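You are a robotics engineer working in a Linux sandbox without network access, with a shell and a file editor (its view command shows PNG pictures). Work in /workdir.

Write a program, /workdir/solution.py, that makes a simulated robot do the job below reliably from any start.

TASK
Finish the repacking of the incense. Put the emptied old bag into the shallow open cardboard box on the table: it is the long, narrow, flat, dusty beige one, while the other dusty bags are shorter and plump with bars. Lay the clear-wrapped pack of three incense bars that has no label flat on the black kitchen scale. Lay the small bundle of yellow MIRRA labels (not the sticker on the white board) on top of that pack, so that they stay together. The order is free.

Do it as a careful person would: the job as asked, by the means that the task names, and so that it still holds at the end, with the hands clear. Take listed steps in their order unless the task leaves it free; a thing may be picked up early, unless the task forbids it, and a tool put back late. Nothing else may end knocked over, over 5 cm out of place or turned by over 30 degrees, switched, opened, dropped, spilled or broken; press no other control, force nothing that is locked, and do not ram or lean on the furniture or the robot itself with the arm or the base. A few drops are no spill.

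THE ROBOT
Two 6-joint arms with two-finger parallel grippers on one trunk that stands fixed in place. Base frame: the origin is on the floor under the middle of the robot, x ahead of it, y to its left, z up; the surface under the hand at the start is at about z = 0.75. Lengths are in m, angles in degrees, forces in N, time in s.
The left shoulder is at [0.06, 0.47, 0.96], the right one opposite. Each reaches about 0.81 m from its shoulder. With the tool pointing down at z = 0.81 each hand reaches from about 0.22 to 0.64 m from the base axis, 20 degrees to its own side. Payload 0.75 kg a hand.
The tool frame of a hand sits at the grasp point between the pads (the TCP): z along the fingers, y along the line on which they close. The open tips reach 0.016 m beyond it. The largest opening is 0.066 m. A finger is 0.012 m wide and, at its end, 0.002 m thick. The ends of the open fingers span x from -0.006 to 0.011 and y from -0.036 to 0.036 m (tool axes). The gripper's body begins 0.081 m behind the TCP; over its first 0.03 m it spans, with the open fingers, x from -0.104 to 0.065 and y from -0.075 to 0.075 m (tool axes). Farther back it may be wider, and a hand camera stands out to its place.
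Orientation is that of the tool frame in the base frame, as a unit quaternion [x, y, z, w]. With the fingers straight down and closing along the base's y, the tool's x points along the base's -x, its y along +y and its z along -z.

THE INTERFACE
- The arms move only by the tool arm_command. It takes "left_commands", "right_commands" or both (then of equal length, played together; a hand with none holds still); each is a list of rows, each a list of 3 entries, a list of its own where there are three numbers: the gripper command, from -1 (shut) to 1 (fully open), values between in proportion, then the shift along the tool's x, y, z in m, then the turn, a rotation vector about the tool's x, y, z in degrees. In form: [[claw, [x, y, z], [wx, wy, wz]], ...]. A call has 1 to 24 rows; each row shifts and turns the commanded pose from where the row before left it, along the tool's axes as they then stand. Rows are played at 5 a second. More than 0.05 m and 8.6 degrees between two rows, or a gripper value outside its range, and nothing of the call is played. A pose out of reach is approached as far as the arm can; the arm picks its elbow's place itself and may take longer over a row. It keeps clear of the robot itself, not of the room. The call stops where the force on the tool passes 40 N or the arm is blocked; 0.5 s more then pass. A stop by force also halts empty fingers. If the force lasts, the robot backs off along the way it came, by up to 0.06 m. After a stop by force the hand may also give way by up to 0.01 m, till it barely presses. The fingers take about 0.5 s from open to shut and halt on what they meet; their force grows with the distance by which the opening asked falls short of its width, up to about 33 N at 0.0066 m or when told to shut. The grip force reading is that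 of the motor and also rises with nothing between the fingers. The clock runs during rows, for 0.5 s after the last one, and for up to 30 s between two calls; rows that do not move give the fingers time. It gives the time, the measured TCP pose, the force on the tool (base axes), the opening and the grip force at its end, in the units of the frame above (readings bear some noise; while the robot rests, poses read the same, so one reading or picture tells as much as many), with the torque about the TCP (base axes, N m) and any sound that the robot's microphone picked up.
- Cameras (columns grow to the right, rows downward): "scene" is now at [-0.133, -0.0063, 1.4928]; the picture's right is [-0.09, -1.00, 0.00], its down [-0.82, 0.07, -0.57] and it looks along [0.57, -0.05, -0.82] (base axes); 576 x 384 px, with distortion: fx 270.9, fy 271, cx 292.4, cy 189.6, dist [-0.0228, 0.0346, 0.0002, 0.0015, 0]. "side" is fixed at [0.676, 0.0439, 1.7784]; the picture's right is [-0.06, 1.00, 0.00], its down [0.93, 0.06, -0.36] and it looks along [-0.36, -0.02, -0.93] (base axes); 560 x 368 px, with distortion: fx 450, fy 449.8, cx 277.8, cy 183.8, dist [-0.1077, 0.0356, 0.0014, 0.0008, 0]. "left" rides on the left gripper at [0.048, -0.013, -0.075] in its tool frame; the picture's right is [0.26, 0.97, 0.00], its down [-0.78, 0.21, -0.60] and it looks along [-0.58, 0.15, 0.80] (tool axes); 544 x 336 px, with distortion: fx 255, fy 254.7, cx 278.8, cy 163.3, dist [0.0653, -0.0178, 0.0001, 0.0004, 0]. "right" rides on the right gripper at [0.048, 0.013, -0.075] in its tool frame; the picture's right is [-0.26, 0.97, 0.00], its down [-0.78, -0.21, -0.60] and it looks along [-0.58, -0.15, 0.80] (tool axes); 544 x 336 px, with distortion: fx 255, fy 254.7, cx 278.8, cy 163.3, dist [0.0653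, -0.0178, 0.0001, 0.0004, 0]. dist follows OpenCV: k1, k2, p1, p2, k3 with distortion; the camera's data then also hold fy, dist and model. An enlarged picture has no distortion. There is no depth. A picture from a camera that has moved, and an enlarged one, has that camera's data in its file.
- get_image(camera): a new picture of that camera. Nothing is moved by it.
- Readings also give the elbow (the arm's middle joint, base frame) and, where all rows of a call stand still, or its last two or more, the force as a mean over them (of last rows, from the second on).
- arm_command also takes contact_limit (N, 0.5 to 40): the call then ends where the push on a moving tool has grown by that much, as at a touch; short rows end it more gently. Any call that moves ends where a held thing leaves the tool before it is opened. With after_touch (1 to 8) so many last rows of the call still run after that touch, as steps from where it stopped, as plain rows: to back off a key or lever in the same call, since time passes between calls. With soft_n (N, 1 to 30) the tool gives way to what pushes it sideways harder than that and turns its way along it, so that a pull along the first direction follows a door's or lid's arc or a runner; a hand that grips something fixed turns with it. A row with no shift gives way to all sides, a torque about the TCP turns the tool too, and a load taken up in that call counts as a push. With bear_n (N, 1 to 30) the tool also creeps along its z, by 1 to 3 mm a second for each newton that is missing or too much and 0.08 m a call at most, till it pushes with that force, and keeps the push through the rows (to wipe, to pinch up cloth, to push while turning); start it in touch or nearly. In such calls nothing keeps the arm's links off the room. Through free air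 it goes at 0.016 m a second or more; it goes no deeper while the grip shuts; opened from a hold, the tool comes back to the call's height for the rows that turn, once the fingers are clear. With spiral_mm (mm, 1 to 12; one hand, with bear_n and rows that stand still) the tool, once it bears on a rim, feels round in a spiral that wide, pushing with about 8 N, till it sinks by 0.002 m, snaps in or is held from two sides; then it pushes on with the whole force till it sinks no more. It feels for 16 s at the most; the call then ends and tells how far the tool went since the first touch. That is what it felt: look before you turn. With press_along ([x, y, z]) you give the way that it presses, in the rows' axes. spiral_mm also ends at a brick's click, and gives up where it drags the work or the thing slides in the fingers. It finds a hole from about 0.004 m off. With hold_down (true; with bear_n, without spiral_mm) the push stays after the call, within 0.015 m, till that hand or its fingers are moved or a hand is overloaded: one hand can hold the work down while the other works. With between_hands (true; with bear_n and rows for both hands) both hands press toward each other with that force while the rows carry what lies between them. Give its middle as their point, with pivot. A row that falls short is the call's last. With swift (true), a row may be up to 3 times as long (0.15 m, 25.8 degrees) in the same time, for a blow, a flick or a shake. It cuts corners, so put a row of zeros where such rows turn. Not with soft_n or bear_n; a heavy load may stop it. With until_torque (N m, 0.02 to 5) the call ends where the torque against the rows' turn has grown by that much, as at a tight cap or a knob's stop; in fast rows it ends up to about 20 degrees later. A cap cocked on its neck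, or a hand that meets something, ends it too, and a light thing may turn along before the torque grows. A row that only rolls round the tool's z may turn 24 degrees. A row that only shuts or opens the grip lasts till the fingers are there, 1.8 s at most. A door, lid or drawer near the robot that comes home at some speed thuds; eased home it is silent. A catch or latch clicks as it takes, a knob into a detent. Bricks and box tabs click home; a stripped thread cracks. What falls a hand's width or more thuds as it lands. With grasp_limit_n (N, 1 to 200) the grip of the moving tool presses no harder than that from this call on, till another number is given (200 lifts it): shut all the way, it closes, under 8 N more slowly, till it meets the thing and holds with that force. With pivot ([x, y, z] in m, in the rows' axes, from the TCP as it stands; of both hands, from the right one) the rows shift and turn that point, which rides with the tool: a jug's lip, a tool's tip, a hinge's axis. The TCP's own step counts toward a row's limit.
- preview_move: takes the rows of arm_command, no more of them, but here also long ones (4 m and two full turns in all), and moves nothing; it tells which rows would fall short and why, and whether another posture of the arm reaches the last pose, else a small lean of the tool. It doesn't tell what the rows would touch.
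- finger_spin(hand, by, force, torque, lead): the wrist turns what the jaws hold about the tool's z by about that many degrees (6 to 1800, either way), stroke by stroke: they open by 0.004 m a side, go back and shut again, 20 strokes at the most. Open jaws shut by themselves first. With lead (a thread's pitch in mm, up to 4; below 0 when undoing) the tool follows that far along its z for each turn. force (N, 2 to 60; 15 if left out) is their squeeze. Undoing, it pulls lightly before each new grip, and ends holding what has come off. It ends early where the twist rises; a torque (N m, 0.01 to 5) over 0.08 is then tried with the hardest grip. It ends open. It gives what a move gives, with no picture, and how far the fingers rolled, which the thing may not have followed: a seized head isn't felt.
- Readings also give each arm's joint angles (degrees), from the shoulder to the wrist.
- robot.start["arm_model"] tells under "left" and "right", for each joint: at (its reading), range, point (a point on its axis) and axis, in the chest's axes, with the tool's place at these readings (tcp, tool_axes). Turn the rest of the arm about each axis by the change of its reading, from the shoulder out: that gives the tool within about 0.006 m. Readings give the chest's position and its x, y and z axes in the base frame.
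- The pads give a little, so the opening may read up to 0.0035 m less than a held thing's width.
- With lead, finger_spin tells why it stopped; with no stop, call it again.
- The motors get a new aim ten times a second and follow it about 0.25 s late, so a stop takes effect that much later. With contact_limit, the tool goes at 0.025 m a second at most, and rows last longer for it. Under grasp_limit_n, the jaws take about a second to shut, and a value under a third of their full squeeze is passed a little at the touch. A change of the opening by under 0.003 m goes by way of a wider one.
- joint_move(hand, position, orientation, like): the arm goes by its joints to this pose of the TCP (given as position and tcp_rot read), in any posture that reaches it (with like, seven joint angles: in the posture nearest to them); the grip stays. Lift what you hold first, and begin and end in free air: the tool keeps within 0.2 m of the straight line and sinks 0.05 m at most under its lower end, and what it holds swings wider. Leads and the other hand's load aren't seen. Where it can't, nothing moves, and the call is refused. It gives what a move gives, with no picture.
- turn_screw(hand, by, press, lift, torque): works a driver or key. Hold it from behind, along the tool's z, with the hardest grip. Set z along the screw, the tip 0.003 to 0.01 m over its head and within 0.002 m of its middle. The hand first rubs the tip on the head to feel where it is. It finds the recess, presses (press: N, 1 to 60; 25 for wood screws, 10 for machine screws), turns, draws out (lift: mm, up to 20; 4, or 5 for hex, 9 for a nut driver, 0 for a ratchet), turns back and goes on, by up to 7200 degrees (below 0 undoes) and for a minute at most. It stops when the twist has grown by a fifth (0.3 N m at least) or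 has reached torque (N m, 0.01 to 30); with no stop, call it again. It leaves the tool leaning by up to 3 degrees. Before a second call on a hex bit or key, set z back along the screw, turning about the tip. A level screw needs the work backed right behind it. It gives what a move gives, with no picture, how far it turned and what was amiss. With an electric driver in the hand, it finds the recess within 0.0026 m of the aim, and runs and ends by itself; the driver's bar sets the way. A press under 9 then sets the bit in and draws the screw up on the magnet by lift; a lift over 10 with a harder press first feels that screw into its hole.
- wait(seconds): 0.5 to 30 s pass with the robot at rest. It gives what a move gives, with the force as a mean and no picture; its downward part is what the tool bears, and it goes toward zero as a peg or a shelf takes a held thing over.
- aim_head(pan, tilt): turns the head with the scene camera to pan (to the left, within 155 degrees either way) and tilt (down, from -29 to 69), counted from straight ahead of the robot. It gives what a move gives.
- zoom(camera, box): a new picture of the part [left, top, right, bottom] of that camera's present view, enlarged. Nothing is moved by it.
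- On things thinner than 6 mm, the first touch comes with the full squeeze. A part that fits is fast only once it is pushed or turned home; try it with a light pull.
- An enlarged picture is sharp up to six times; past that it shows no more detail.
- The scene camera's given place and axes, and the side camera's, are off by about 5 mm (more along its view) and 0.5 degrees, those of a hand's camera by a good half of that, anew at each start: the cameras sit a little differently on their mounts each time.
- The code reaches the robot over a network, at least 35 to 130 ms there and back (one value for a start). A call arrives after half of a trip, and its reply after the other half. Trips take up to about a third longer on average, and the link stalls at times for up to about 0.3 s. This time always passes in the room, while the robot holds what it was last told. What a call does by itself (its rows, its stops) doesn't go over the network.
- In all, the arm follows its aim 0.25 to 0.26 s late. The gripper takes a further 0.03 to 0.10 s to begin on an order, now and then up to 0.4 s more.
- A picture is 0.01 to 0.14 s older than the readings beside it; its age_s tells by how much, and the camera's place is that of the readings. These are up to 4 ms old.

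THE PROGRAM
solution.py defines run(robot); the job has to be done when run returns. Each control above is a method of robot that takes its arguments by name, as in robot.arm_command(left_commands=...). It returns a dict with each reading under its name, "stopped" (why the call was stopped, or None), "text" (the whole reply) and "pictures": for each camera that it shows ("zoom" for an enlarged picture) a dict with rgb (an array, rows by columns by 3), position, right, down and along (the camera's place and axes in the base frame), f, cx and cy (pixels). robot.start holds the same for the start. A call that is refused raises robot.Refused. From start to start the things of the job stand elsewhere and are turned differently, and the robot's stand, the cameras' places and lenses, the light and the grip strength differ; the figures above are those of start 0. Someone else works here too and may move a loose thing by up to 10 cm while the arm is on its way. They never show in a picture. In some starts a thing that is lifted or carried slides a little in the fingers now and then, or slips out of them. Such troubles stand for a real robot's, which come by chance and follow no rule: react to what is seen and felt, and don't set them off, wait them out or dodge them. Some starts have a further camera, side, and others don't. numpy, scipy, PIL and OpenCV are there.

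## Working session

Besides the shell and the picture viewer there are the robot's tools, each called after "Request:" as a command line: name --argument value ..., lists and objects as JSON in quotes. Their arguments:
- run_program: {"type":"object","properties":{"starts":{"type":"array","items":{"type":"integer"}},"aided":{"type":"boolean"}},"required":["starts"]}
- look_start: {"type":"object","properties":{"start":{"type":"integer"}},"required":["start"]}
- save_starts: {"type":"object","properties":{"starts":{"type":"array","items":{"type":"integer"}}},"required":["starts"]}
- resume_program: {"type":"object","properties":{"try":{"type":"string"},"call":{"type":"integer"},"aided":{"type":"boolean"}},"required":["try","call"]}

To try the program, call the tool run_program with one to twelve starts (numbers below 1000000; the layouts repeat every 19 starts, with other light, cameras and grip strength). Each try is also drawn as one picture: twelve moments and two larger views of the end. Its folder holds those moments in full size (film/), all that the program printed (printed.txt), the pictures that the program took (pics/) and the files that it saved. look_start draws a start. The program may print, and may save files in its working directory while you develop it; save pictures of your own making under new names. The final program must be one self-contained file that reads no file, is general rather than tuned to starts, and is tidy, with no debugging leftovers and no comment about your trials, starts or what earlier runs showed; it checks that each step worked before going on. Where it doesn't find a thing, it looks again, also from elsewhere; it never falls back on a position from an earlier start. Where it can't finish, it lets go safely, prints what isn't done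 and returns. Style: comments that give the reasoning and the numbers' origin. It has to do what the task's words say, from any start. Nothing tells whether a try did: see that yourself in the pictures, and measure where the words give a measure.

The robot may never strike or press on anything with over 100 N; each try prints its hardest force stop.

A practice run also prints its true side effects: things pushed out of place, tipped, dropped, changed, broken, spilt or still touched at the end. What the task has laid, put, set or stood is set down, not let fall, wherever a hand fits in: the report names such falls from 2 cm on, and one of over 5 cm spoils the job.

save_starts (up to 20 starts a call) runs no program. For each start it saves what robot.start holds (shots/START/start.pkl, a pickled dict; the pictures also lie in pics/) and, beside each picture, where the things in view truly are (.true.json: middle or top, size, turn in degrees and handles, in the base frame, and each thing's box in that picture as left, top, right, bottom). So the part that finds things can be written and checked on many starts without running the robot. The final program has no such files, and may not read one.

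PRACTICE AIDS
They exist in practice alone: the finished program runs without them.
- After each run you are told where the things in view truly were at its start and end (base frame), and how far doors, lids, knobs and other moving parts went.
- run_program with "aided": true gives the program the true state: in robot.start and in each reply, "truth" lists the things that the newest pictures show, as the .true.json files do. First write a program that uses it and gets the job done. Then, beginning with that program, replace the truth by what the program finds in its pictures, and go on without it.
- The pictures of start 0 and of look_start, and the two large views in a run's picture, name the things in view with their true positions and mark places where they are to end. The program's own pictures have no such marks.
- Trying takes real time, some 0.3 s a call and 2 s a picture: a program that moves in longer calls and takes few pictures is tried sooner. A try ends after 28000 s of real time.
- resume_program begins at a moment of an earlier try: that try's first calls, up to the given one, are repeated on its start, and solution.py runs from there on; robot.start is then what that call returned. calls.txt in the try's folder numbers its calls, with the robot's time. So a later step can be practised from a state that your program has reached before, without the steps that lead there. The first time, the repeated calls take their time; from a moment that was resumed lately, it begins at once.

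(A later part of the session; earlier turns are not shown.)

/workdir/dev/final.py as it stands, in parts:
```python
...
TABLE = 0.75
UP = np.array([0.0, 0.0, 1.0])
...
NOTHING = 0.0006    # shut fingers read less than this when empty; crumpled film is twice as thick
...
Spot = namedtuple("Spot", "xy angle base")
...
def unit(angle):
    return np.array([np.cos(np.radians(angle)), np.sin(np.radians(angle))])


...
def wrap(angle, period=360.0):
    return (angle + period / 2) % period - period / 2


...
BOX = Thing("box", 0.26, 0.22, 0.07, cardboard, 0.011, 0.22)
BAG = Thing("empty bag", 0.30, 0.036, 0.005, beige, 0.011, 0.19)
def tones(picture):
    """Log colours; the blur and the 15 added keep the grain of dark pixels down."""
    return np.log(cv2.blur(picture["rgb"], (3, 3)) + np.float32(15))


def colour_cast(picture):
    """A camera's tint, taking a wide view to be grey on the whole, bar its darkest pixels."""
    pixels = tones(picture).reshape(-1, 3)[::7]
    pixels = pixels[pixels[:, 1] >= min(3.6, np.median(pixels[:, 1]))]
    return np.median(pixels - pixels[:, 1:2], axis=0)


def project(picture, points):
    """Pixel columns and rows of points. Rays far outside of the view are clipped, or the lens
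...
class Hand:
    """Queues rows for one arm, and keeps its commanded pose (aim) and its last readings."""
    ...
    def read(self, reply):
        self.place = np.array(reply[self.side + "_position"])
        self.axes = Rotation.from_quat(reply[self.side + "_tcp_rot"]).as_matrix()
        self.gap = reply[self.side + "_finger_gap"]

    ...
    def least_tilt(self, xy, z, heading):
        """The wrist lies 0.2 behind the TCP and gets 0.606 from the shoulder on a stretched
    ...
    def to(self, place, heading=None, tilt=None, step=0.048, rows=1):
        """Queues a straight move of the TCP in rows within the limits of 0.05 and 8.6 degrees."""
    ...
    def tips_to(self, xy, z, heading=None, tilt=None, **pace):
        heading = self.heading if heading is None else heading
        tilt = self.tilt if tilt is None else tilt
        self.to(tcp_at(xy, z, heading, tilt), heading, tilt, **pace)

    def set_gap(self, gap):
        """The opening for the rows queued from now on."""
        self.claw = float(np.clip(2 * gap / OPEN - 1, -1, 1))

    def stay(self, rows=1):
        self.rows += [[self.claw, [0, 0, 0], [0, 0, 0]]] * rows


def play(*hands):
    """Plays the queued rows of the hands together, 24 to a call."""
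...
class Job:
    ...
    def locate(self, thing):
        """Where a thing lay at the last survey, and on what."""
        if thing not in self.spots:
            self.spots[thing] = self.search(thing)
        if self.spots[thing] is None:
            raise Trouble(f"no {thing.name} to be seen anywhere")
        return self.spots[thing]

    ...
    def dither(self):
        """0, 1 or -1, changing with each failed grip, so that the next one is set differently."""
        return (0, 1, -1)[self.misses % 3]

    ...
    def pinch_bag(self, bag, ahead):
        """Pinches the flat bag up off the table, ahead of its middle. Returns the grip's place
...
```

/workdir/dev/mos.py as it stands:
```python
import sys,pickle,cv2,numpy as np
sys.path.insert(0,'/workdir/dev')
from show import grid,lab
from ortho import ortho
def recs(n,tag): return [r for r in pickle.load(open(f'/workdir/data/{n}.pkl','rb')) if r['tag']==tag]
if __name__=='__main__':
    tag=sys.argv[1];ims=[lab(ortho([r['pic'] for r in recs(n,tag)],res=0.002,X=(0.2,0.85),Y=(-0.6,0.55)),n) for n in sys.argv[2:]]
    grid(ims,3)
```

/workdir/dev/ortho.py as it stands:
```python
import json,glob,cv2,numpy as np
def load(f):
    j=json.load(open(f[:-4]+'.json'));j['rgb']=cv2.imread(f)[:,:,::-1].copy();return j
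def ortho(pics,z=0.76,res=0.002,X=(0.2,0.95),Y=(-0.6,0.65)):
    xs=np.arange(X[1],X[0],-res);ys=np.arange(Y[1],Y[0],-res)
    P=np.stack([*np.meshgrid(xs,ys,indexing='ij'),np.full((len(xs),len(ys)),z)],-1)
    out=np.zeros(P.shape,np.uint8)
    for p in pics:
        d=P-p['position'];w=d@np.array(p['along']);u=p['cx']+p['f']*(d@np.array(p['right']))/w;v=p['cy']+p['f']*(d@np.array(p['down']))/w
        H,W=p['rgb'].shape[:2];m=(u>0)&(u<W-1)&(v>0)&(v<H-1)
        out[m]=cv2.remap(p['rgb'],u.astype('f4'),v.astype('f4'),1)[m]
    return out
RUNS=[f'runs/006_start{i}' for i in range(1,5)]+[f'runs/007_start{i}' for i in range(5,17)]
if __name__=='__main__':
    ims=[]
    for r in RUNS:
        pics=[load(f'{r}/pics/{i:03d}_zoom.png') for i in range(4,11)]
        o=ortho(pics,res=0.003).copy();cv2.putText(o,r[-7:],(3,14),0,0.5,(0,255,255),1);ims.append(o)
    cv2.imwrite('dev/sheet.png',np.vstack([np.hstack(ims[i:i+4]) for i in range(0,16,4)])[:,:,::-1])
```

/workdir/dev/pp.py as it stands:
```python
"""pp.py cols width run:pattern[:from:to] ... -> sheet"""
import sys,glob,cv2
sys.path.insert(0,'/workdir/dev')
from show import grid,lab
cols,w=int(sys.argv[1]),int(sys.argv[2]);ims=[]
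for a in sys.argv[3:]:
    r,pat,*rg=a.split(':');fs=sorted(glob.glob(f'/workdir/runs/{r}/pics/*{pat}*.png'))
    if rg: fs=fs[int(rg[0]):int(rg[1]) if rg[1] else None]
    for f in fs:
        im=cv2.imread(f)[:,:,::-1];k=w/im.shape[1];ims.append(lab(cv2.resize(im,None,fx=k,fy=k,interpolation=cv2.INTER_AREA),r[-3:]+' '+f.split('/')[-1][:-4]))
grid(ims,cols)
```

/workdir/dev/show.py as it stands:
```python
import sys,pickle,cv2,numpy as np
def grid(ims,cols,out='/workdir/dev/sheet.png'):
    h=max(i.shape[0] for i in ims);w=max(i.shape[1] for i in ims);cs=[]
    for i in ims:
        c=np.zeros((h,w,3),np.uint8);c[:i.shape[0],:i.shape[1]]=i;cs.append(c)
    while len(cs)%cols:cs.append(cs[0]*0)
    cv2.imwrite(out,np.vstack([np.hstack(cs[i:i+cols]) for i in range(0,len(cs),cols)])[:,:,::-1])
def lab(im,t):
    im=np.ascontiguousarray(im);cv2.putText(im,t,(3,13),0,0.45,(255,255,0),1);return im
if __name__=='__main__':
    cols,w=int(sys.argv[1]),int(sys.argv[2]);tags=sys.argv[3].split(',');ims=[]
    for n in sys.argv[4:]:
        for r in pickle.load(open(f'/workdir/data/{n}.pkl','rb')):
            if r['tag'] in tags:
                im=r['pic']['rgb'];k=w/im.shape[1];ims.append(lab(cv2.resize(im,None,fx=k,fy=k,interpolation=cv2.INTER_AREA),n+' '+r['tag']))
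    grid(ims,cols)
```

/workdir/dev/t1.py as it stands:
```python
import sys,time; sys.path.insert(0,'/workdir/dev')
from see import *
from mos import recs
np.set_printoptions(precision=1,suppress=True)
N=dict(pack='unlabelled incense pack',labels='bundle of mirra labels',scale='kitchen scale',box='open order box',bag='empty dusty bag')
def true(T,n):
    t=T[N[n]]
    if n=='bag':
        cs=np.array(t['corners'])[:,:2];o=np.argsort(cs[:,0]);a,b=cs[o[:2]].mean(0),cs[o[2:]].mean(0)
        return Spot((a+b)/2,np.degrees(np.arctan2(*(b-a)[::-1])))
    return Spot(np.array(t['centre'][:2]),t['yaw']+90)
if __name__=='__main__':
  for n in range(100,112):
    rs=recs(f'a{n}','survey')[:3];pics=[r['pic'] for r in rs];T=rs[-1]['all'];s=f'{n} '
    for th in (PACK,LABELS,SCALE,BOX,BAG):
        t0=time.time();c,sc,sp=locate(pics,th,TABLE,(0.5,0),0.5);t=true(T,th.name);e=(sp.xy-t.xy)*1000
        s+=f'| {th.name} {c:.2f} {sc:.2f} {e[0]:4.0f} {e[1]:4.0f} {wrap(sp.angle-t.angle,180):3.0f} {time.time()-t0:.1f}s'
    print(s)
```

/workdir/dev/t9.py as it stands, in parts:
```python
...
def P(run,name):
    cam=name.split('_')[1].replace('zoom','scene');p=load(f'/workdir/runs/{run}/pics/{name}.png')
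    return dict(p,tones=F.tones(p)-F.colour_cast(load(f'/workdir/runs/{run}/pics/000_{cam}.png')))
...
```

```bash
cd /workdir; cat > dev/wrap.py <<'E'

# ---- dev logging
import os, re, pickle
np.set_printoptions(precision=4, suppress=True, linewidth=200)
_log = open('log.txt', 'w')
def log(*a):
    _log.write(' '.join(str(x) for x in a) + '\n'); _log.flush()
_read = Hand.read
def _r(h, r):
    _read(h, r)
    if hasattr(h, 'aim') and np.linalg.norm(h.aim - [0.3, 0.45 * h.sign, 1.08]) > 1e-3 or r.get('stopped'):
        log(f"{h.side[0]} t={r['time']} p={h.place} err={((h.place-getattr(h,'aim',h.place))*1000).round(1)} h={getattr(h,'heading',0):.0f} a={getattr(h,'tilt',0):.0f} F={r[h.side+'_contact_force']} gap={h.gap} {(r.get('stopped') or '')[:110]}")
Hand.read = _r
_find = find
def find(pictures, thing, *a, **k):
    sp = _find(pictures, thing, *a, **k)
    log(f"   see {thing.name} n={len(pictures)}", sp and f"{sp.xy} {sp.angle:.0f} {sp.base:.3f}", ' '.join(_fits)); _fits.clear()
    return sp
_fit = fit; _fits = []
def fit(*a):
    s, sp = _fit(*a); _fits.append(f"{s:.2f}"); return s, sp
_sb = stretch_in_box
def stretch_in_box(p, b):
    v = _sb(p, b); log('   stretch', round(v, 3)); return v
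_fd = feel_down
def feel_down(h, e):
    _fd(h, e); log('   borne at', round((h.place[2] - e) * 1000, 1))
_print = print
def print(*a):
    log('PRINT', *a); _print(*a)
def zoom_at(robot, cam, pic, P, f):
    size = np.array(pic["rgb"].shape[1::-1]); half = size * pic["f"] / f / 2
    m = np.clip(project(pic, P), half, size - half)
    return robot.zoom(camera=cam, box=[int(e) for e in (*(m - half), *(m + half))])
_run = run
def run(robot):
    if 'scene' not in robot.start.get('pictures', {}) or 'left' not in robot.start['pictures']:
        robot.start['pictures'] = {c: robot.get_image(camera=c)['pictures'][c] for c in ('scene', 'left', 'right')}
    log('cwd', os.getcwd())
    setup(robot)
    _run(robot)
    if 'truth' in robot.start:
        robot.wait(seconds=3)
        T = {t['name']: t for t in robot.start['truth']}
        r = robot.get_image(camera='scene'); T.update({t['name']: t for t in r['truth']})
        cam = 'side' if 'side' in robot.start['pictures'] else 'scene'
        pic = robot.start['pictures']['side'] if cam == 'side' else r['pictures']['scene']
        b = T['open order box']['centre']
        z = zoom_at(robot, cam, pic, [b[0] + 0.06, b[1] - 0.03, 0.8], 900); T.update({t['name']: t for t in z['truth']})
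        pickle.dump(dict(T=T, rgb=z['pictures']['zoom']['rgb'], V=VAR.get('name')), open('end.pkl', 'wb'))
VAR = {}
def setup(robot): pass
E
cat > dev/var.py <<'E'

KEYS = [.1161,.1394,.136,.1481,.0988,.1429,.0925,.2292,.1016,.112,.1881,.1187,.0587,.0912,.2092,.0798,.1353,.1015,.0851,.0848]
H = 0.925
WAYS = dict(
 A=[(-0.035,-0.03,H,15),(-0.03,0.06,H,35),(0.06,0.08,H,37),(0.08,0.09,0.78,40),(0.125,0.125,0.77,42)],
 B=[(-0.035,-0.03,H,15),(-0.03,0.05,H,35),(0.06,0.07,H,42),(0.125,0.12,0.88,45),(0.125,0.12,0.775,45)],
 C=[(-0.035,-0.03,H,15),(-0.02,0.03,H,40),(0.06,0.06,H,43),(0.08,0.075,0.78,45),(0.135,0.12,0.77,45)],
 D=[(-0.035,-0.03,H,15),(-0.03,0.05,H,35),(0.06,0.07,H,37),(0.08,0.085,0.78,37),(0.115,0.155,0.77,0)])
def setup(robot):
    k = int(np.argmin(abs(np.array(KEYS) - robot.start['left_position'][1])))
    VAR['name'] = list(WAYS)[k % len(WAYS)]; log('variant', VAR)
def stow_bag(self):
    hand, bag, box = self.left, self.locate(BAG), self.locate(BOX)
    grip, error = self.pinch_bag(bag, 0.028 + 0.007 * self.dither())
    heading, tilt = hand.heading, min(hand.tilt, 25)
    axis = bag.angle + wrap(box.angle - bag.angle, 180)
    side = np.sign((box.xy - bag.xy) @ unit(axis + 90))
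    back, inward = -unit(axis), side * unit(axis + 90)
    corner = box.xy + error - 0.123 * back - 0.103 * inward
    def carry(xy, z, turn):
        aim = heading - side * turn
        for spare in range(7, -1, -1):
            hand.tips_to(xy, z, aim, max(tilt, hand.least_tilt(xy, z, aim)), step=0.028)
            try:
                return play(hand)
            except Trouble:
                if not spare or hand.gap < NOTHING or hand.place[2] < TABLE + 0.04:
                    raise
    carry(grip + 0.025 * unit(heading), TABLE + 0.09, 0)
    for i, j, z, turn in WAYS[VAR['name']]:
        carry(corner + i * back + j * inward, z, turn)
    hand.set_gap(0.04)
    hand.stay(2)
    hand.to(hand.aim + 0.11 * UP, rows=3)
    play(hand)
Job.stow_bag = stow_bag
Job.bag_is_in_box = lambda self: stretch_in_box(self.pictures, self.locate(BOX)) > 0.1
E
cat > dev/mk.sh <<'E'
#!/bin/bash
cd /workdir/dev; cat final.py wrap.py "$@" > /workdir/solution.py
python -c "import ast;ast.parse(open('/workdir/solution.py').read())"
E
cat > dev/ends.py <<'E'
"""ends.py RUN [cols width]: true end states of an aided run"""
import sys,glob,pickle,cv2,numpy as np,re
sys.path.insert(0,'/workdir/dev')
from show import grid,lab
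ims=[]
u=lambda a:np.array([np.cos(np.radians(a)),np.sin(np.radians(a))])
for d in sorted(glob.glob(f'/workdir/runs/{sys.argv[1]}_start*')):
    n=d.split('start')[-1]
    L=open(d+'/log.txt').read()
    try:E=pickle.load(open(d+'/end.pkl','rb'))
    except Exception: print(n,'no end');continue
    T=E['T'];b=np.array(T['open order box']['centre'][:2]);a=T['open order box']['yaw']+90
    def f(p):
        q=np.array(p[:2])-b;return '(%d,%d,%d)'%(123-1000*q@u(a),103+1000*q@u(a+90),1000*p[2]-750)
    e=T['empty dusty bag'];p=T.get('dusty pino bag');k=T['unlabelled incense pack'];l=T['bundle of mirra labels'];pan=T['kitchen scale pan']
    dk=1000*(np.array(k['centre'])-pan['top']);dl=1000*(np.array(l['centre'])-k['centre'])
    cs=sorted(e['corners'],key=lambda c:-c[0])
    print(n,E['V'],'t',re.findall(r't=([\d.]+)',L)[-1],'pack %d,%d,%d'%tuple(dk),'lab %d,%d,%d'%(dl[:2]@u(k['yaw']+90),dl[:2]@u(k['yaw']),dl[2]),'| mid',f(e['centre']),'top',int(1000*e['top_z']-750),' '.join(map(f,cs)),'pino',p and f(p['centre']),'str',re.findall(r'stretch ([\d.]+)',L)[-1])
    im=E['rgb'];w=int(sys.argv[3]) if len(sys.argv)>3 else 400
    ims.append(lab(cv2.resize(im,None,fx=w/im.shape[1],fy=w/im.shape[1],interpolation=cv2.INTER_AREA),f"{n} {E['V']}"))
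grid(ims,int(sys.argv[2]) if len(sys.argv)>2 else 4)
E
dev/mk.sh var.py; cat dev/fake.py | head -60
```

```text
import sys,pickle,numpy as np,json,glob,os
os.makedirs('/tmp/t',exist_ok=True);os.chdir('/tmp/t')
sys.path.insert(0,'/workdir');sys.path.insert(0,'/workdir/dev')
import solution as S
from scipy.spatial.transform import Rotation as Ro
class Fake:
    def __init__(s,n):
        s.start=pickle.load(open(f'/workdir/shots/{n}/start.pkl','rb'));T={}
        for f in glob.glob(f'/workdir/shots/{n}/pics/*.true.json'):
            for it in json.load(open(f))['things']:T[it['name']]=it
        s.start['truth']=list(T.values());s.r=dict(s.start);s.r['stopped']=None;s.r['pictures']=dict(s.start['pictures'],zoom=s.start['pictures']['scene']);s.t=0
    def arm_command(s,**kw):
        for h in('left','right'):
            rows=kw.get(h+'_commands')
            if not rows:continue
            assert len(rows)<=24
            p=np.array(s.r[h+'_position']);R=Ro.from_quat(s.r[h+'_tcp_rot'])
            for g,d,w in rows:
                assert np.linalg.norm(d)<=0.05 and np.linalg.norm(w)<=8.6,(d,w)
                p=p+R.apply(d);R=R*Ro.from_rotvec(w,degrees=True)
            s.r[h+'_position']=p;s.r[h+'_tcp_rot']=R.as_quat();s.r[h+'_finger_gap']=(g+1)*0.033 if g>-1 else s.w(s.r[h+'_finger_gap']);n=len(rows)
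        s.t+=n*.2+.65;s.r['time']=round(s.t,1);return s.r
    def w(s,g):return 0.048 if g>0.065 else 0.034 if g>0.055 else g
    def aim_head(s,**k):return s.r
    get_image=zoom=aim_head
for n in range(108,120):
    f=Fake(n);S.run(f);print(n,f.t)
os.system('grep -E "^(pick|bag)" log.txt | cut -c1-200; tail -22 log.txt | cut -c1-130')
```

Request:
run_program --starts '[104,105,106,107]' --aided true

```text
start 104: the program ran to its end; ended at 74 s after 65 calls; force stops 0; side effects: none; picture: runs/021_start104/film.png
truly, at the start (base frame, m): empty dusty bag middle [0.504, 0.067, 0.756]; order box top [0.418, 0.226, 0.756], turned -89.0 degrees; unlabelled incense pack middle [0.375, -0.096, 0.756], turned -2.0 degrees; kitchen scale pan top [0.468, -0.3, 0.768], turned -90.0 degrees; bundle of mirra labels middle [0.622, -0.085, 0.755], turned -9.0 degrees; open order box middle [0.418, 0.226, 0.787], turned -89.0 degrees; label slip middle [0.479, 0.065, 0.751], its own corners [[0.455, 0.074, 0.751], [0.456, 0.053, 0.751], [0.504, 0.057, 0.751], [0.502, 0.078, 0.751]], 100% lying open; kitchen scale tare button middle [0.364, -0.355, 0.769], slid to -0.0 (shut 0.0, open 0.002); kitchen scale middle [0.45, -0.3, 0.759], turned -90.0 degrees; packing tape roll middle [0.387, -0.471, 0.774], turned -90.0 degrees; sealed bundle of cellophane bags middle [0.404, 0.421, 0.752], its own corners [[0.294, 0.518, 0.753], [0.261, 0.456, 0.753], [0.514, 0.325, 0.752], [0.547, 0.387, 0.753]], 100% lying open; new cellophane bag middle [0.399, 0.427, 0.755]
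truly, at the end (base frame, m): empty dusty bag middle [0.376, 0.258, 0.79]; order box top [0.343, 0.249, 0.756], turned -85.0 degrees; unlabelled incense pack middle [0.478, -0.3, 0.774], turned -45.0 degrees; kitchen scale pan top [0.468, -0.3, 0.768], turned -90.0 degrees; bundle of mirra labels middle [0.476, -0.308, 0.785], turned -45.0 degrees; packing tape roll middle [0.387, -0.471, 0.774], turned -90.0 degrees; kitchen scale tare button middle [0.364, -0.355, 0.769], slid to -0.0 (shut 0.0, open 0.002); new cellophane bag middle [0.398, 0.432, 0.755]; sealed bundle of cellophane bags middle [0.404, 0.421, 0.752], its own corners [[0.294, 0.518, 0.753], [0.261, 0.456, 0.753], [0.514, 0.325, 0.753], [0.547, 0.387, 0.753]], 100% lying open; label slip middle [0.282, 0.313, 0.764], its own corners [[0.267, 0.335, 0.762], [0.256, 0.318, 0.76], [0.296, 0.291, 0.765], [0.307, 0.309, 0.766]], 100% lying open; crumpled empty bag middle [0.398, 0.553, 0.762]; crumpled empty bag middle [0.458, 0.482, 0.756]; open order box middle [0.343, 0.248, 0.787], turned -85.0 degrees; kitchen scale middle [0.45, -0.3, 0.759], turned -90.0 degrees; mobile phone middle [0.525, -0.565, 0.754], turned -82.0 degrees; new cellophane bag middle [0.438, -0.675, 0.75]
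truly, parts that move: kitchen scale tare button slides from 0 (shut) to 2 (open) mm: -0 at the start, -0 to -0 on the way, -0 at the end
All three steps are done.

start 105: the program ran to its end; ended at 72 s after 63 calls; force stops 0; side effects: none; picture: runs/021_start105/film.png
truly, at the start (base frame, m): empty dusty bag middle [0.504, 0.066, 0.756]; order box top [0.418, 0.226, 0.756], turned -89.0 degrees; unlabelled incense pack middle [0.394, -0.082, 0.756], turned -29.0 degrees; kitchen scale pan top [0.468, -0.3, 0.768], turned -90.0 degrees; bundle of mirra labels middle [0.544, -0.059, 0.755], turned -165.0 degrees; kitchen scale middle [0.45, -0.3, 0.759], turned -90.0 degrees; open order box middle [0.418, 0.226, 0.787], turned -89.0 degrees; kitchen scale tare button middle [0.364, -0.355, 0.769], slid to -0.0 (shut 0.0, open 0.002); label slip middle [0.479, 0.065, 0.751], its own corners [[0.455, 0.074, 0.751], [0.456, 0.053, 0.751], [0.504, 0.057, 0.751], [0.502, 0.077, 0.751]], 100% lying open; packing tape roll middle [0.387, -0.471, 0.774], turned -90.0 degrees; sealed bundle of cellophane bags middle [0.404, 0.421, 0.752], its own corners [[0.294, 0.518, 0.753], [0.262, 0.456, 0.753], [0.514, 0.324, 0.752], [0.547, 0.387, 0.753]], 100% lying open; new cellophane bag middle [0.399, 0.427, 0.755]; wide copal incense bar middle [0.743, -0.224, 0.756], turned -83.0 degrees; crumpled empty bag middle [0.459, 0.482, 0.757]
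truly, at the end (base frame, m): empty dusty bag middle [0.39, 0.252, 0.775]; order box top [0.417, 0.228, 0.757], turned -88.0 degrees; unlabelled incense pack middle [0.46, -0.294, 0.774], turned -45.0 degrees; kitchen scale pan top [0.468, -0.3, 0.768], turned -90.0 degrees; bundle of mirra labels middle [0.456, -0.304, 0.785], turned -132.0 degrees; packing tape roll middle [0.387, -0.471, 0.774], turned -90.0 degrees; kitchen scale tare button middle [0.364, -0.355, 0.769], slid to -0.0 (shut 0.0, open 0.002); new cellophane bag middle [0.399, 0.427, 0.755]; sealed bundle of cellophane bags middle [0.404, 0.421, 0.752], its own corners [[0.294, 0.518, 0.753], [0.262, 0.456, 0.753], [0.514, 0.325, 0.752], [0.547, 0.387, 0.753]], 100% lying open; crumpled empty bag middle [0.398, 0.552, 0.762]; label slip middle [0.316, 0.309, 0.76], its own corners [[0.295, 0.324, 0.759], [0.291, 0.303, 0.761], [0.338, 0.294, 0.761], [0.342, 0.314, 0.759]], 100% lying open; crumpled empty bag middle [0.459, 0.482, 0.757]; kitchen scale middle [0.45, -0.3, 0.759], turned -90.0 degrees; open order box middle [0.417, 0.227, 0.788], turned -88.0 degrees; mobile phone middle [0.525, -0.565, 0.754], turned -82.0 degrees; new cellophane bag middle [0.438, -0.675, 0.75]
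truly, parts that move: kitchen scale tare button slides from 0 (shut) to 2 (open) mm: -0 at the start, -0 to -0 on the way, -0 at the end
All three steps are done.

start 106: the program ran to its end; ended at 71 s after 63 calls; force stops 0; side effects: none; picture: runs/021_start106/film.png
truly, at the start (base frame, m): empty dusty bag middle [0.504, 0.066, 0.756]; order box top [0.418, 0.226, 0.756], turned -89.0 degrees; unlabelled incense pack middle [0.404, -0.146, 0.756], turned 92.0 degrees; kitchen scale pan top [0.468, -0.3, 0.768], turned -90.0 degrees; bundle of mirra labels middle [0.457, -0.076, 0.755], turned 95.0 degrees; kitchen scale middle [0.45, -0.3, 0.759], turned -90.0 degrees; kitchen scale tare button middle [0.364, -0.355, 0.769], slid to -0.0 (shut 0.0, open 0.002); open order box middle [0.418, 0.226, 0.787], turned -89.0 degrees; label slip middle [0.479, 0.065, 0.751], its own corners [[0.455, 0.074, 0.751], [0.456, 0.053, 0.751], [0.504, 0.057, 0.751], [0.502, 0.077, 0.751]], 100% lying open; packing tape roll middle [0.387, -0.471, 0.774], turned -90.0 degrees; wide copal incense bar middle [0.743, -0.224, 0.756], turned -83.0 degrees; sealed bundle of cellophane bags middle [0.404, 0.421, 0.752], its own corners [[0.294, 0.518, 0.753], [0.262, 0.456, 0.753], [0.514, 0.324, 0.752], [0.547, 0.387, 0.753]], 100% lying open
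truly, at the end (base frame, m): empty dusty bag middle [0.386, 0.246, 0.779]; order box top [0.375, 0.247, 0.757], turned -86.0 degrees; unlabelled incense pack middle [0.47, -0.291, 0.774], turned 137.0 degrees; kitchen scale pan top [0.467, -0.3, 0.768], turned -90.0 degrees; bundle of mirra labels middle [0.469, -0.288, 0.785], turned 137.0 degrees; packing tape roll middle [0.387, -0.471, 0.774], turned -90.0 degrees; kitchen scale tare button middle [0.363, -0.355, 0.769], slid to -0.0 (shut 0.0, open 0.002); new cellophane bag middle [0.396, 0.438, 0.755]; sealed bundle of cellophane bags middle [0.404, 0.421, 0.752], its own corners [[0.294, 0.518, 0.753], [0.262, 0.456, 0.753], [0.514, 0.325, 0.752], [0.547, 0.387, 0.753]], 100% lying open; crumpled empty bag middle [0.398, 0.552, 0.762]; crumpled empty bag middle [0.454, 0.483, 0.756]; label slip middle [0.327, 0.276, 0.759], its own corners [[0.315, 0.299, 0.759], [0.302, 0.283, 0.758], [0.339, 0.253, 0.758], [0.352, 0.269, 0.758]], 100% lying open; open order box middle [0.375, 0.246, 0.788], turned -86.0 degrees; kitchen scale middle [0.449, -0.3, 0.759], turned -90.0 degrees; mobile phone middle [0.525, -0.565, 0.754], turned -82.0 degrees; new cellophane bag middle [0.438, -0.675, 0.75]
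truly, parts that move: kitchen scale tare button slides from 0 (shut) to 2 (open) mm: -0 at the start, -0 to -0 on the way, -0 at the end
All three steps are done.

start 107: the program ran to its end; ended at 194 s after 171 calls; force stops 0; side effects: none; picture: runs/021_start107/film.png
truly, at the start (base frame, m): empty dusty bag middle [0.554, 0.217, 0.756]; order box top [0.468, 0.376, 0.756], turned -89.0 degrees; unlabelled incense pack middle [0.379, 0.015, 0.756], turned 69.0 degrees; kitchen scale pan top [0.518, -0.15, 0.768], turned -90.0 degrees; bundle of mirra labels middle [0.617, 0.122, 0.755], turned -101.0 degrees; open order box middle [0.468, 0.376, 0.787], turned -89.0 degrees; label slip middle [0.529, 0.215, 0.751], its own corners [[0.505, 0.224, 0.751], [0.506, 0.203, 0.751], [0.554, 0.207, 0.751], [0.552, 0.228, 0.751]], 100% lying open; kitchen scale tare button middle [0.414, -0.205, 0.769], slid to -0.0 (shut 0.0, open 0.002); kitchen scale middle [0.5, -0.15, 0.759], turned -90.0 degrees; packing tape roll middle [0.437, -0.321, 0.774], turned -90.0 degrees
truly, at the end (base frame, m): empty dusty bag middle [0.446, 0.411, 0.771]; order box top [0.466, 0.379, 0.756], turned -88.0 degrees; unlabelled incense pack middle [0.47, 0.05, 0.756], turned 66.0 degrees; kitchen scale pan top [0.518, -0.15, 0.768], turned -90.0 degrees; bundle of mirra labels middle [0.516, 0.124, 0.755], turned -127.0 degrees; label slip middle [0.364, 0.413, 0.765], its own corners [[0.34, 0.421, 0.759], [0.342, 0.4, 0.758], [0.388, 0.404, 0.772], [0.386, 0.425, 0.772]], 100% lying open; open order box middle [0.466, 0.378, 0.787], turned -88.0 degrees; packing tape roll middle [0.437, -0.321, 0.774], turned -90.0 degrees; new cellophane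 bag middle [0.449, 0.577, 0.755]; sealed bundle of cellophane bags middle [0.454, 0.571, 0.752], its own corners [[0.344, 0.668, 0.753], [0.311, 0.606, 0.753], [0.564, 0.475, 0.752], [0.597, 0.537, 0.753]], 100% lying open; new cellophane bag middle [0.488, -0.525, 0.75]; tape strip middle [0.3, 0.236, 0.75], turned -96.0 degrees; dusty pino bag middle [0.554, 0.32, 0.804]; pino incense bar middle [0.551, 0.309, 0.807], turned 27.0 degrees; pino incense bar middle [0.557, 0.328, 0.798], turned 28.0 degrees; new cellophane bag middle [0.488, -0.605, 0.75]
truly, parts that move: kitchen scale tare button slides from 0 (shut) to 2 (open) mm: -0 at the start, -0 to -0 on the way, -0 at the end
Trouble in laying the pack on the scale: the fingers closed to 0.0000, which is not the thing's width
Trouble in laying the pack on the scale: no pack to be seen from the hand
Trouble in laying the pack on the scale: no pack to be seen from the hand
Trouble in laying the pack on the scale: no pack to be seen from the hand
Trouble in laying the pack on the scale: no pack to be seen from the hand
Trouble in laying the pack on the scale: no pack to be seen from the hand
Not done: laying the pack on the scale; laying the labels on the pack.
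```

```bash
cd /workdir; python dev/ends.py 021 4 420; cp dev/sheet.png dev/s1.png; sed -n 1,48p runs/021_start107/log.txt | cut -c1-130; ls runs/021_start107/pics | head -40 | tr '\n' ' '
```

```text
104 A t 67.4 pack 9,0,6 lab -7,4,11 | mid (89,110,40) top 86 (-11,46,77) (27,23,84) (188,206,13) (211,169,8) pino None str 0.257
105 B t 64.7 pack -8,6,6 lab -9,4,11 | mid (149,128,25) top 50 (82,52,39) (109,27,47) (247,210,10) (248,173,8) pino None str 0.284
106 C t 64.2 pack 2,9,6 lab -1,2,11 | mid (112,102,29) top 92 (6,68,74) (7,61,75) (213,191,11) (236,156,10) pino None str 0.256
107 D t 186.9 pack -48,200,-12 lab -11,86,-1 | mid (141,136,21) top 55 (84,70,31) (86,150,26) (246,122,7) (248,165,9) pino (37,41,54) str 0.263
cwd /workdir/runs/021_start107
variant {'name': 'D'}
   see scale n=3 [ 0.486 -0.146] 0 0.750 0.66
   see pack n=3 [0.3681 0.0182] -21 0.750 0.70
   see pack n=3 [0.3564 0.0184] -21 0.768 0.68
   see labels n=3 [0.6107 0.1235] -11 0.750 0.72
   see labels n=3 [0.5929 0.1209] -11 0.768 0.68
   see labels n=3 [0.5982 0.1219] -11 0.762 0.69
   see box n=3 [0.468 0.38 ] 0 0.750 0.64
   stretch 0.012
r t=8.2 p=[0.3678 0.0168 0.8564] err=[-2.1 -0.7  5. ] h=-21 a=2 F=[-14.8, -22.4, 0.3] gap=0.066 
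   see pack n=1 [0.3683 0.0106] -20 0.750 0.42 0.40 0.43
r t=9.3 p=[0.3702 0.0134 0.8041] err=[0.5 3.3 9.7] h=-19 a=2 F=[2.1, 5.8, 5.5] gap=0.066 
   see pack n=1 [0.3738 0.014 ] -20 0.750 0.38 0.35 0.39
r t=10.8 p=[0.374  0.0106 0.7689] err=[-1.1  0.5 11.5] h=-19 a=2 F=[-6.5, -8.6, 12.7] gap=0.066 
r t=11.6 p=[0.3747 0.0115 0.769 ] err=[-0.4  1.4 16.6] h=-19 a=2 F=[-19.5, -28.4, 17.4] gap=0.066 
   borne at 2.6
r t=12.9 p=[0.3744 0.0104 0.7692] err=[-0.7  0.3 -0.8] h=-19 a=2 F=[-13.2, -21.1, 1.1] gap=0.0 
PRINT Trouble in laying the pack on the scale: the fingers closed to 0.0000, which is not the thing's width
r t=14.5 p=[0.371  0.0043 0.7917] err=[ -4.1  -5.8 -23.3] h=-19 a=2 F=[-2.0, -2.3, -8.2] gap=0.016 
   see scale n=3 [ 0.486 -0.146] 0 0.750 0.66
   see pack n=3 [0.4587 0.0523] -24 0.750 0.69
   see pack n=3 [0.444  0.0512] -24 0.768 0.67
   see labels n=3 [0.6107 0.1235] -11 0.750 0.72
   see labels n=3 [0.5929 0.1209] -11 0.768 0.69
   see labels n=3 [0.5982 0.1219] -11 0.762 0.70
   see box n=3 [0.468 0.38 ] 0 0.750 0.65
   stretch 0.008
   see empty bag n=3 [0.5472 0.2201] 6 0.750 0.38
l t=21.9 p=[0.4618 0.0527 0.8549] err=[1.1 1.3 3.7] h=-24 a=1 F=[-20.3, 21.9, -2.4] gap=0.066 
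   see pack n=1 None 0.27 0.25 0.28
PRINT Trouble in laying the pack on the scale: no pack to be seen from the hand
   see scale n=3 [ 0.486 -0.146] 0 0.750 0.66
   see pack n=3 [0.4587 0.0523] -24 0.750 0.69
   see pack n=3 [0.444  0.0512] -24 0.768 0.67
   see labels n=3 [0.6107 0.1235] -11 0.750 0.73
   see labels n=3 [0.5929 0.1209] -11 0.768 0.69
   see labels n=3 [0.5982 0.1219] -11 0.762 0.70
   see box n=3 [0.468 0.38 ] 0 0.750 0.65
   stretch 0.004
   see empty bag n=3 [0.5472 0.2201] 6 0.750 0.37
l t=29.0 p=[0.4614 0.0527 0.8549] err=[0.7 1.3 3.7] h=-24 a=1 F=[-20.0, 21.9, -1.4] gap=0.066 
   see pack n=1 None 0.27 0.25 0.27
PRINT Trouble in laying the pack on the scale: no pack to be seen from the hand
   see scale n=3 [ 0.486 -0.146] 0 0.750 0.66
   see pack n=3 [0.4587 0.0523] -24 0.750 0.69
   see pack n=3 [0.444  0.0512] -24 0.768 0.68
   see labels n=3 [0.6107 0.1235] -11 0.750 0.73
000_left.json 000_left.png 000_right.json 000_right.png 000_scene.json 000_scene.png 000_side.json 000_side.png 002_scene.json 002_scene.png 004_zoom.json 004_zoom.png 005_zoom.json 005_zoom.png 006_zoom.json 006_zoom.png 009_right.json 009_right.png 011_right.json 011_right.png 018_zoom.json 018_zoom.png 019_zoom.json 019_zoom.png 020_zoom.json 020_zoom.png 023_left.json 023_left.png 025_zoom.json 025_zoom.png 026_zoom.json 026_zoom.png 027_zoom.json 027_zoom.png 030_left.json 030_left.png 032_zoom.json 032_zoom.png 033_zoom.json 033_zoom.png 
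```

View /workdir/dev/s1.png

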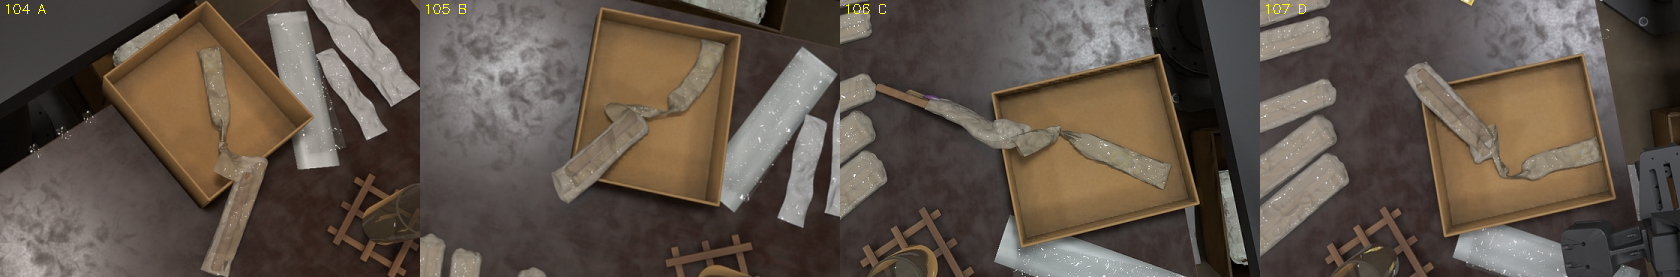

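```bash
cd /workdir; python dev/pp.py 3 544 021_start107:right:1:3 021_start107:left:1:2; cat dev/t9.py | head -30
```

```text
import sys,pickle,json,cv2; sys.path.insert(0,'/workdir/dev')
import final as F, numpy as np
from mos import recs
from ortho import load
np.set_printoptions(precision=4,suppress=True)
def P(run,name):
    cam=name.split('_')[1].replace('zoom','scene');p=load(f'/workdir/runs/{run}/pics/{name}.png')
    return dict(p,tones=F.tones(p)-F.colour_cast(load(f'/workdir/runs/{run}/pics/000_{cam}.png')))
def scan(p,th,near):
    o=''
    for dz in (-0.012,-0.008,-0.004,0,0.004,0.008,0.012):
        n=near._replace(base=near.base+dz);s,sp=F.best_outline([p],th,n,0.05,n.angle+np.arange(-30,31,15),0.004)
        s,sp=F.best_outline([p],th,sp,0.008,sp.angle+np.linspace(-11,11,7),0.001);o+=f' {s:.2f}({(sp.xy-near.xy)[0]*1000:3.0f},{(sp.xy-near.xy)[1]*1000:3.0f},{F.wrap(sp.angle-near.angle,180):3.0f})'
    return o
if __name__=='__main__':
  for nm in('030_right','032_right','035_right'): print(nm,scan(P('020_start110',nm),F.LABELS,F.Spot(np.array([.65,-.085]),-88,.75)))
  from t1 import true
  for n in (100,101,102,105,106,109,110,111):
    st=pickle.load(open(f'/workdir/shots/{n}/start.pkl','rb'));c=F.colour_cast(st['pictures']['right'])
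    for r in recs(f'a{n}','sight labels')[1:]:
        t=true(r['all'],'labels');print(n,round(r['hand']['tilt']),scan(dict(r['pic'],tones=F.tones(r['pic'])-c),F.LABELS,F.Spot(t.xy,t.angle,.75)))
  for n in (100,102,106,109,111):
    st=pickle.load(open(f'/workdir/shots/{n}/start.pkl','rb'));c=F.colour_cast(st['pictures']['scene']);rs=recs(f'a{n}','survey')
    ps=[dict(r['pic'],tones=F.tones(r['pic'])-c) for r in rs];sp=F.find(ps,F.PACK)
    print(n,[round(float(F.best_outline(ps,F.PACK._replace(length=L,width=W),sp,0.008,[sp.angle],0.001)[0]),2) for L,W in((.139,.043),(.143,.043),(.147,.043),(.151,.043),(.155,.043),(.147,.039),(.147,.041),(.147,.045),(.147,.047))])
```

View /workdir/dev/sheet.png

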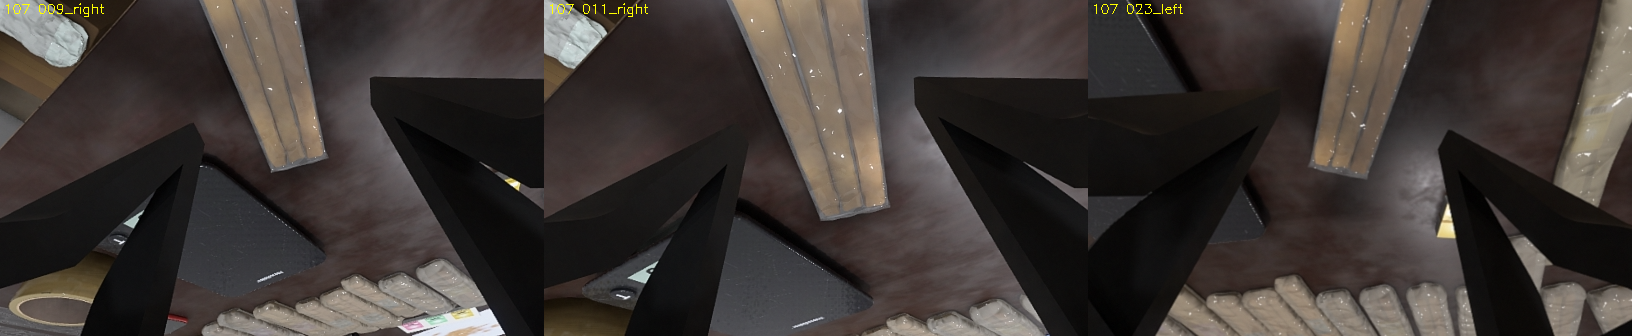

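```bash
cd /workdir; cat > dev/t10.py <<'E'
import sys,pickle; sys.path.insert(0,'/workdir/dev')
import final as F, numpy as np
from t9 import P
from ortho import load
np.set_printoptions(precision=2,suppress=True,linewidth=200)
for nm,(u,v) in (('009_right',(272,80)),('023_left',(268,100)),('023_left',(285,30))):
    p=P('021_start107',nm);t=p['tones'][v-12:v+12,u-12:u+12].reshape(-1,3).mean(0);print(nm,t,'g-b %.2f r-g %.2f'%(t[1]-t[2],t[0]-t[1]))
for n in list(range(100,120)):
    st=pickle.load(open(f'/workdir/shots/{n}/start.pkl','rb'))
    print(n,*[F.colour_cast(st['pictures'][c])[[0,2]] for c in('scene','left','right')],end=' | ' if n%2==0 else '\n')
E
python dev/t10.py; python - <<'E'
import sys;sys.path.insert(0,'/workdir/dev')
from show import grid,lab
import cv2
grid([lab(cv2.resize(cv2.imread(f'/workdir/shots/{n}/pics/000_{c}.png')[:,:,::-1],(272,168)),f'{n} {c}') for n in (107,110,114,100,112,116) for c in('left','right')],6)
E
```

```text
009_right [4.87 4.83 4.71] g-b 0.13 r-g 0.04
023_left [4.68 4.67 4.59] g-b 0.08 r-g 0.01
023_left [4.83 4.81 4.7 ] g-b 0.11 r-g 0.02
100 [ 0.03 -0.02] [ 0.2  -0.14] [ 0.12 -0.11] | 101 [ 0.06 -0.08] [ 0.15 -0.13] [ 0.1  -0.09]
102 [ 0.   -0.02] [ 0.12 -0.08] [ 0.12 -0.08] | 103 [0. 0.] [ 0.08 -0.04] [ 0.05 -0.11]
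104 [ 0.07 -0.09] [ 0.17 -0.12] [ 0.15 -0.11] | 105 [ 0.   -0.03] [ 0.13 -0.09] [ 0.09 -0.07]
106 [ 0.04 -0.04] [ 0.11 -0.09] [ 0.1  -0.08] | 107 [ 0.02 -0.02] [ 0.11 -0.05] [0.07 0.  ]
108 [ 0.02 -0.04] [ 0.12 -0.08] [ 0.09 -0.06] | 109 [ 0.02 -0.07] [ 0.16 -0.15] [ 0.13 -0.11]
110 [ 0.07 -0.09] [ 0.18 -0.15] [ 0.12 -0.08] | 111 [ 0.05 -0.08] [ 0.15 -0.13] [ 0.11 -0.09]
112 [ 0.02 -0.02] [ 0.13 -0.07] [ 0.04 -0.03] | 113 [ 0.06 -0.06] [ 0.12 -0.06] [ 0.08 -0.03]
114 [ 0.02 -0.04] [ 0.07 -0.05] [ 0.12 -0.08] | 115 [-0.02 -0.02] [ 0.11 -0.07] [ 0.09 -0.05]
116 [ 0.03 -0.05] [ 0.14 -0.1 ] [ 0.14 -0.09] | 117 [ 0.05 -0.09] [ 0.19 -0.16] [ 0.14 -0.12]
118 [ 0.02 -0.05] [ 0.07 -0.03] [ 0.08 -0.06] | 119 [ 0.   -0.03] [ 0.13 -0.1 ] [ 0.09 -0.07]
```

View /workdir/dev/sheet.png

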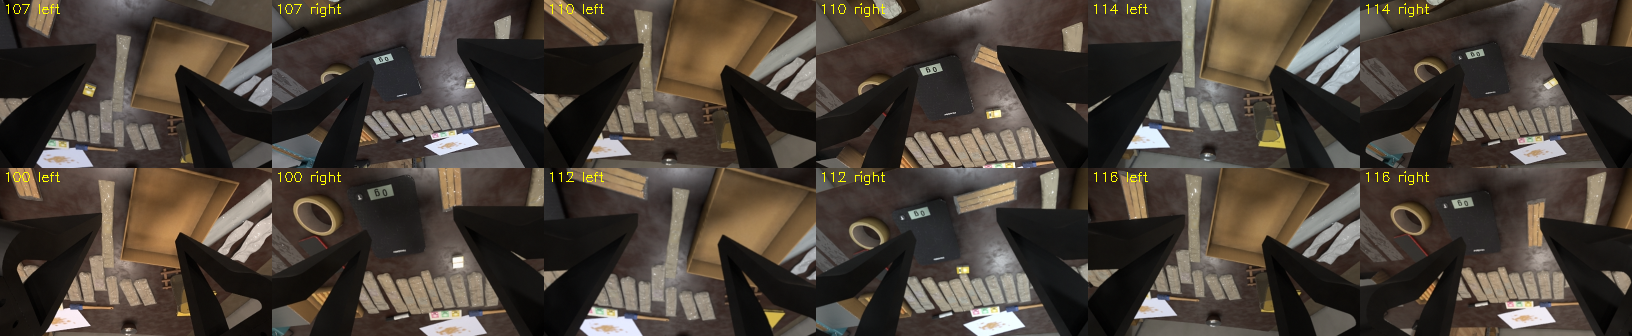

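```bash
cd /workdir; cat dev/mos.py | head -12; grep -n "def true" -A8 dev/t1.py; cat > dev/t10.py <<'E'
import sys,pickle; sys.path.insert(0,'/workdir/dev')
import final as F, numpy as np
from mos import recs
from t1 import true
res={}
for n in range(100,112):
    st=pickle.load(open(f'/workdir/shots/{n}/start.pkl','rb'))
    for r in pickle.load(open(f'/workdir/data/a{n}.pkl','rb')):
        if r['tag'] not in('sight pack','sight labels'):continue
        side=r['hand']['side'];p=dict(r['pic'],tones=F.tones(r['pic'])-F.colour_cast(st['pictures'][side]))
        nm=r['tag'].split()[1];t=true(r['all'],nm)
        for th,tn in((F.PACK,'pack'),(F.LABELS,'labels'),(F.BAG,'bag')):
            s,sp=F.fit([p],th,F.Spot(t.xy,r['hand']['heading'],.75),0.06,30)
            res.setdefault((nm,tn),[]).append(round(float(s),2))
for k,v in res.items():print(k,sorted(v))
E
python dev/t10.py
```

```text
import sys,pickle,cv2,numpy as np
sys.path.insert(0,'/workdir/dev')
from show import grid,lab
from ortho import ortho
def recs(n,tag): return [r for r in pickle.load(open(f'/workdir/data/{n}.pkl','rb')) if r['tag']==tag]
if __name__=='__main__':
    tag=sys.argv[1];ims=[lab(ortho([r['pic'] for r in recs(n,tag)],res=0.002,X=(0.2,0.85),Y=(-0.6,0.55)),n) for n in sys.argv[2:]]
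    grid(ims,3)
6:def true(T,n):
7-    t=T[N[n]]
8-    if n=='bag':
9-        cs=np.array(t['corners'])[:,:2];o=np.argsort(cs[:,0]);a,b=cs[o[:2]].mean(0),cs[o[2:]].mean(0)
10-        return Spot((a+b)/2,np.degrees(np.arctan2(*(b-a)[::-1])))
11-    return Spot(np.array(t['centre'][:2]),t['yaw']+90)
12-if __name__=='__main__':
13-  for n in range(100,112):
14-    rs=recs(f'a{n}','survey')[:3];pics=[r['pic'] for r in rs];T=rs[-1]['all'];s=f'{n} '
('pack', 'pack') [0.11, 0.36, 0.37, 0.37, 0.38, 0.38, 0.39, 0.4, 0.4, 0.41, 0.41, 0.42, 0.44, 0.44, 0.45, 0.45, 0.46, 0.47, 0.48, 0.48, 0.48, 0.5, 0.51, 0.53]
('pack', 'labels') [0.0, 0.01, 0.02, 0.04, 0.04, 0.05, 0.06, 0.06, 0.06, 0.07, 0.07, 0.07, 0.07, 0.07, 0.07, 0.08, 0.09, 0.1, 0.11, 0.12, 0.12, 0.16, 0.17, 0.19]
('pack', 'bag') [0.1, 0.14, 0.19, 0.23, 0.26, 0.27, 0.27, 0.27, 0.28, 0.29, 0.29, 0.3, 0.31, 0.31, 0.32, 0.34, 0.35, 0.36, 0.37, 0.37, 0.38, 0.39, 0.41, 0.43]
('labels', 'pack') [0.0, 0.01, 0.01, 0.02, 0.06, 0.06, 0.08, 0.08, 0.09, 0.1, 0.12, 0.12, 0.13, 0.13, 0.13, 0.15, 0.18, 0.19]
('labels', 'labels') [0.2, 0.26, 0.3, 0.34, 0.35, 0.38, 0.41, 0.42, 0.43, 0.44, 0.5, 0.58, 0.6, 0.62, 0.65, 0.68, 0.7, 0.75]
('labels', 'bag') [0.0, 0.0, 0.0, 0.0, 0.0, 0.02, 0.03, 0.04, 0.04, 0.04, 0.05, 0.06, 0.06, 0.06, 0.07, 0.09, 0.1, 0.12]
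```

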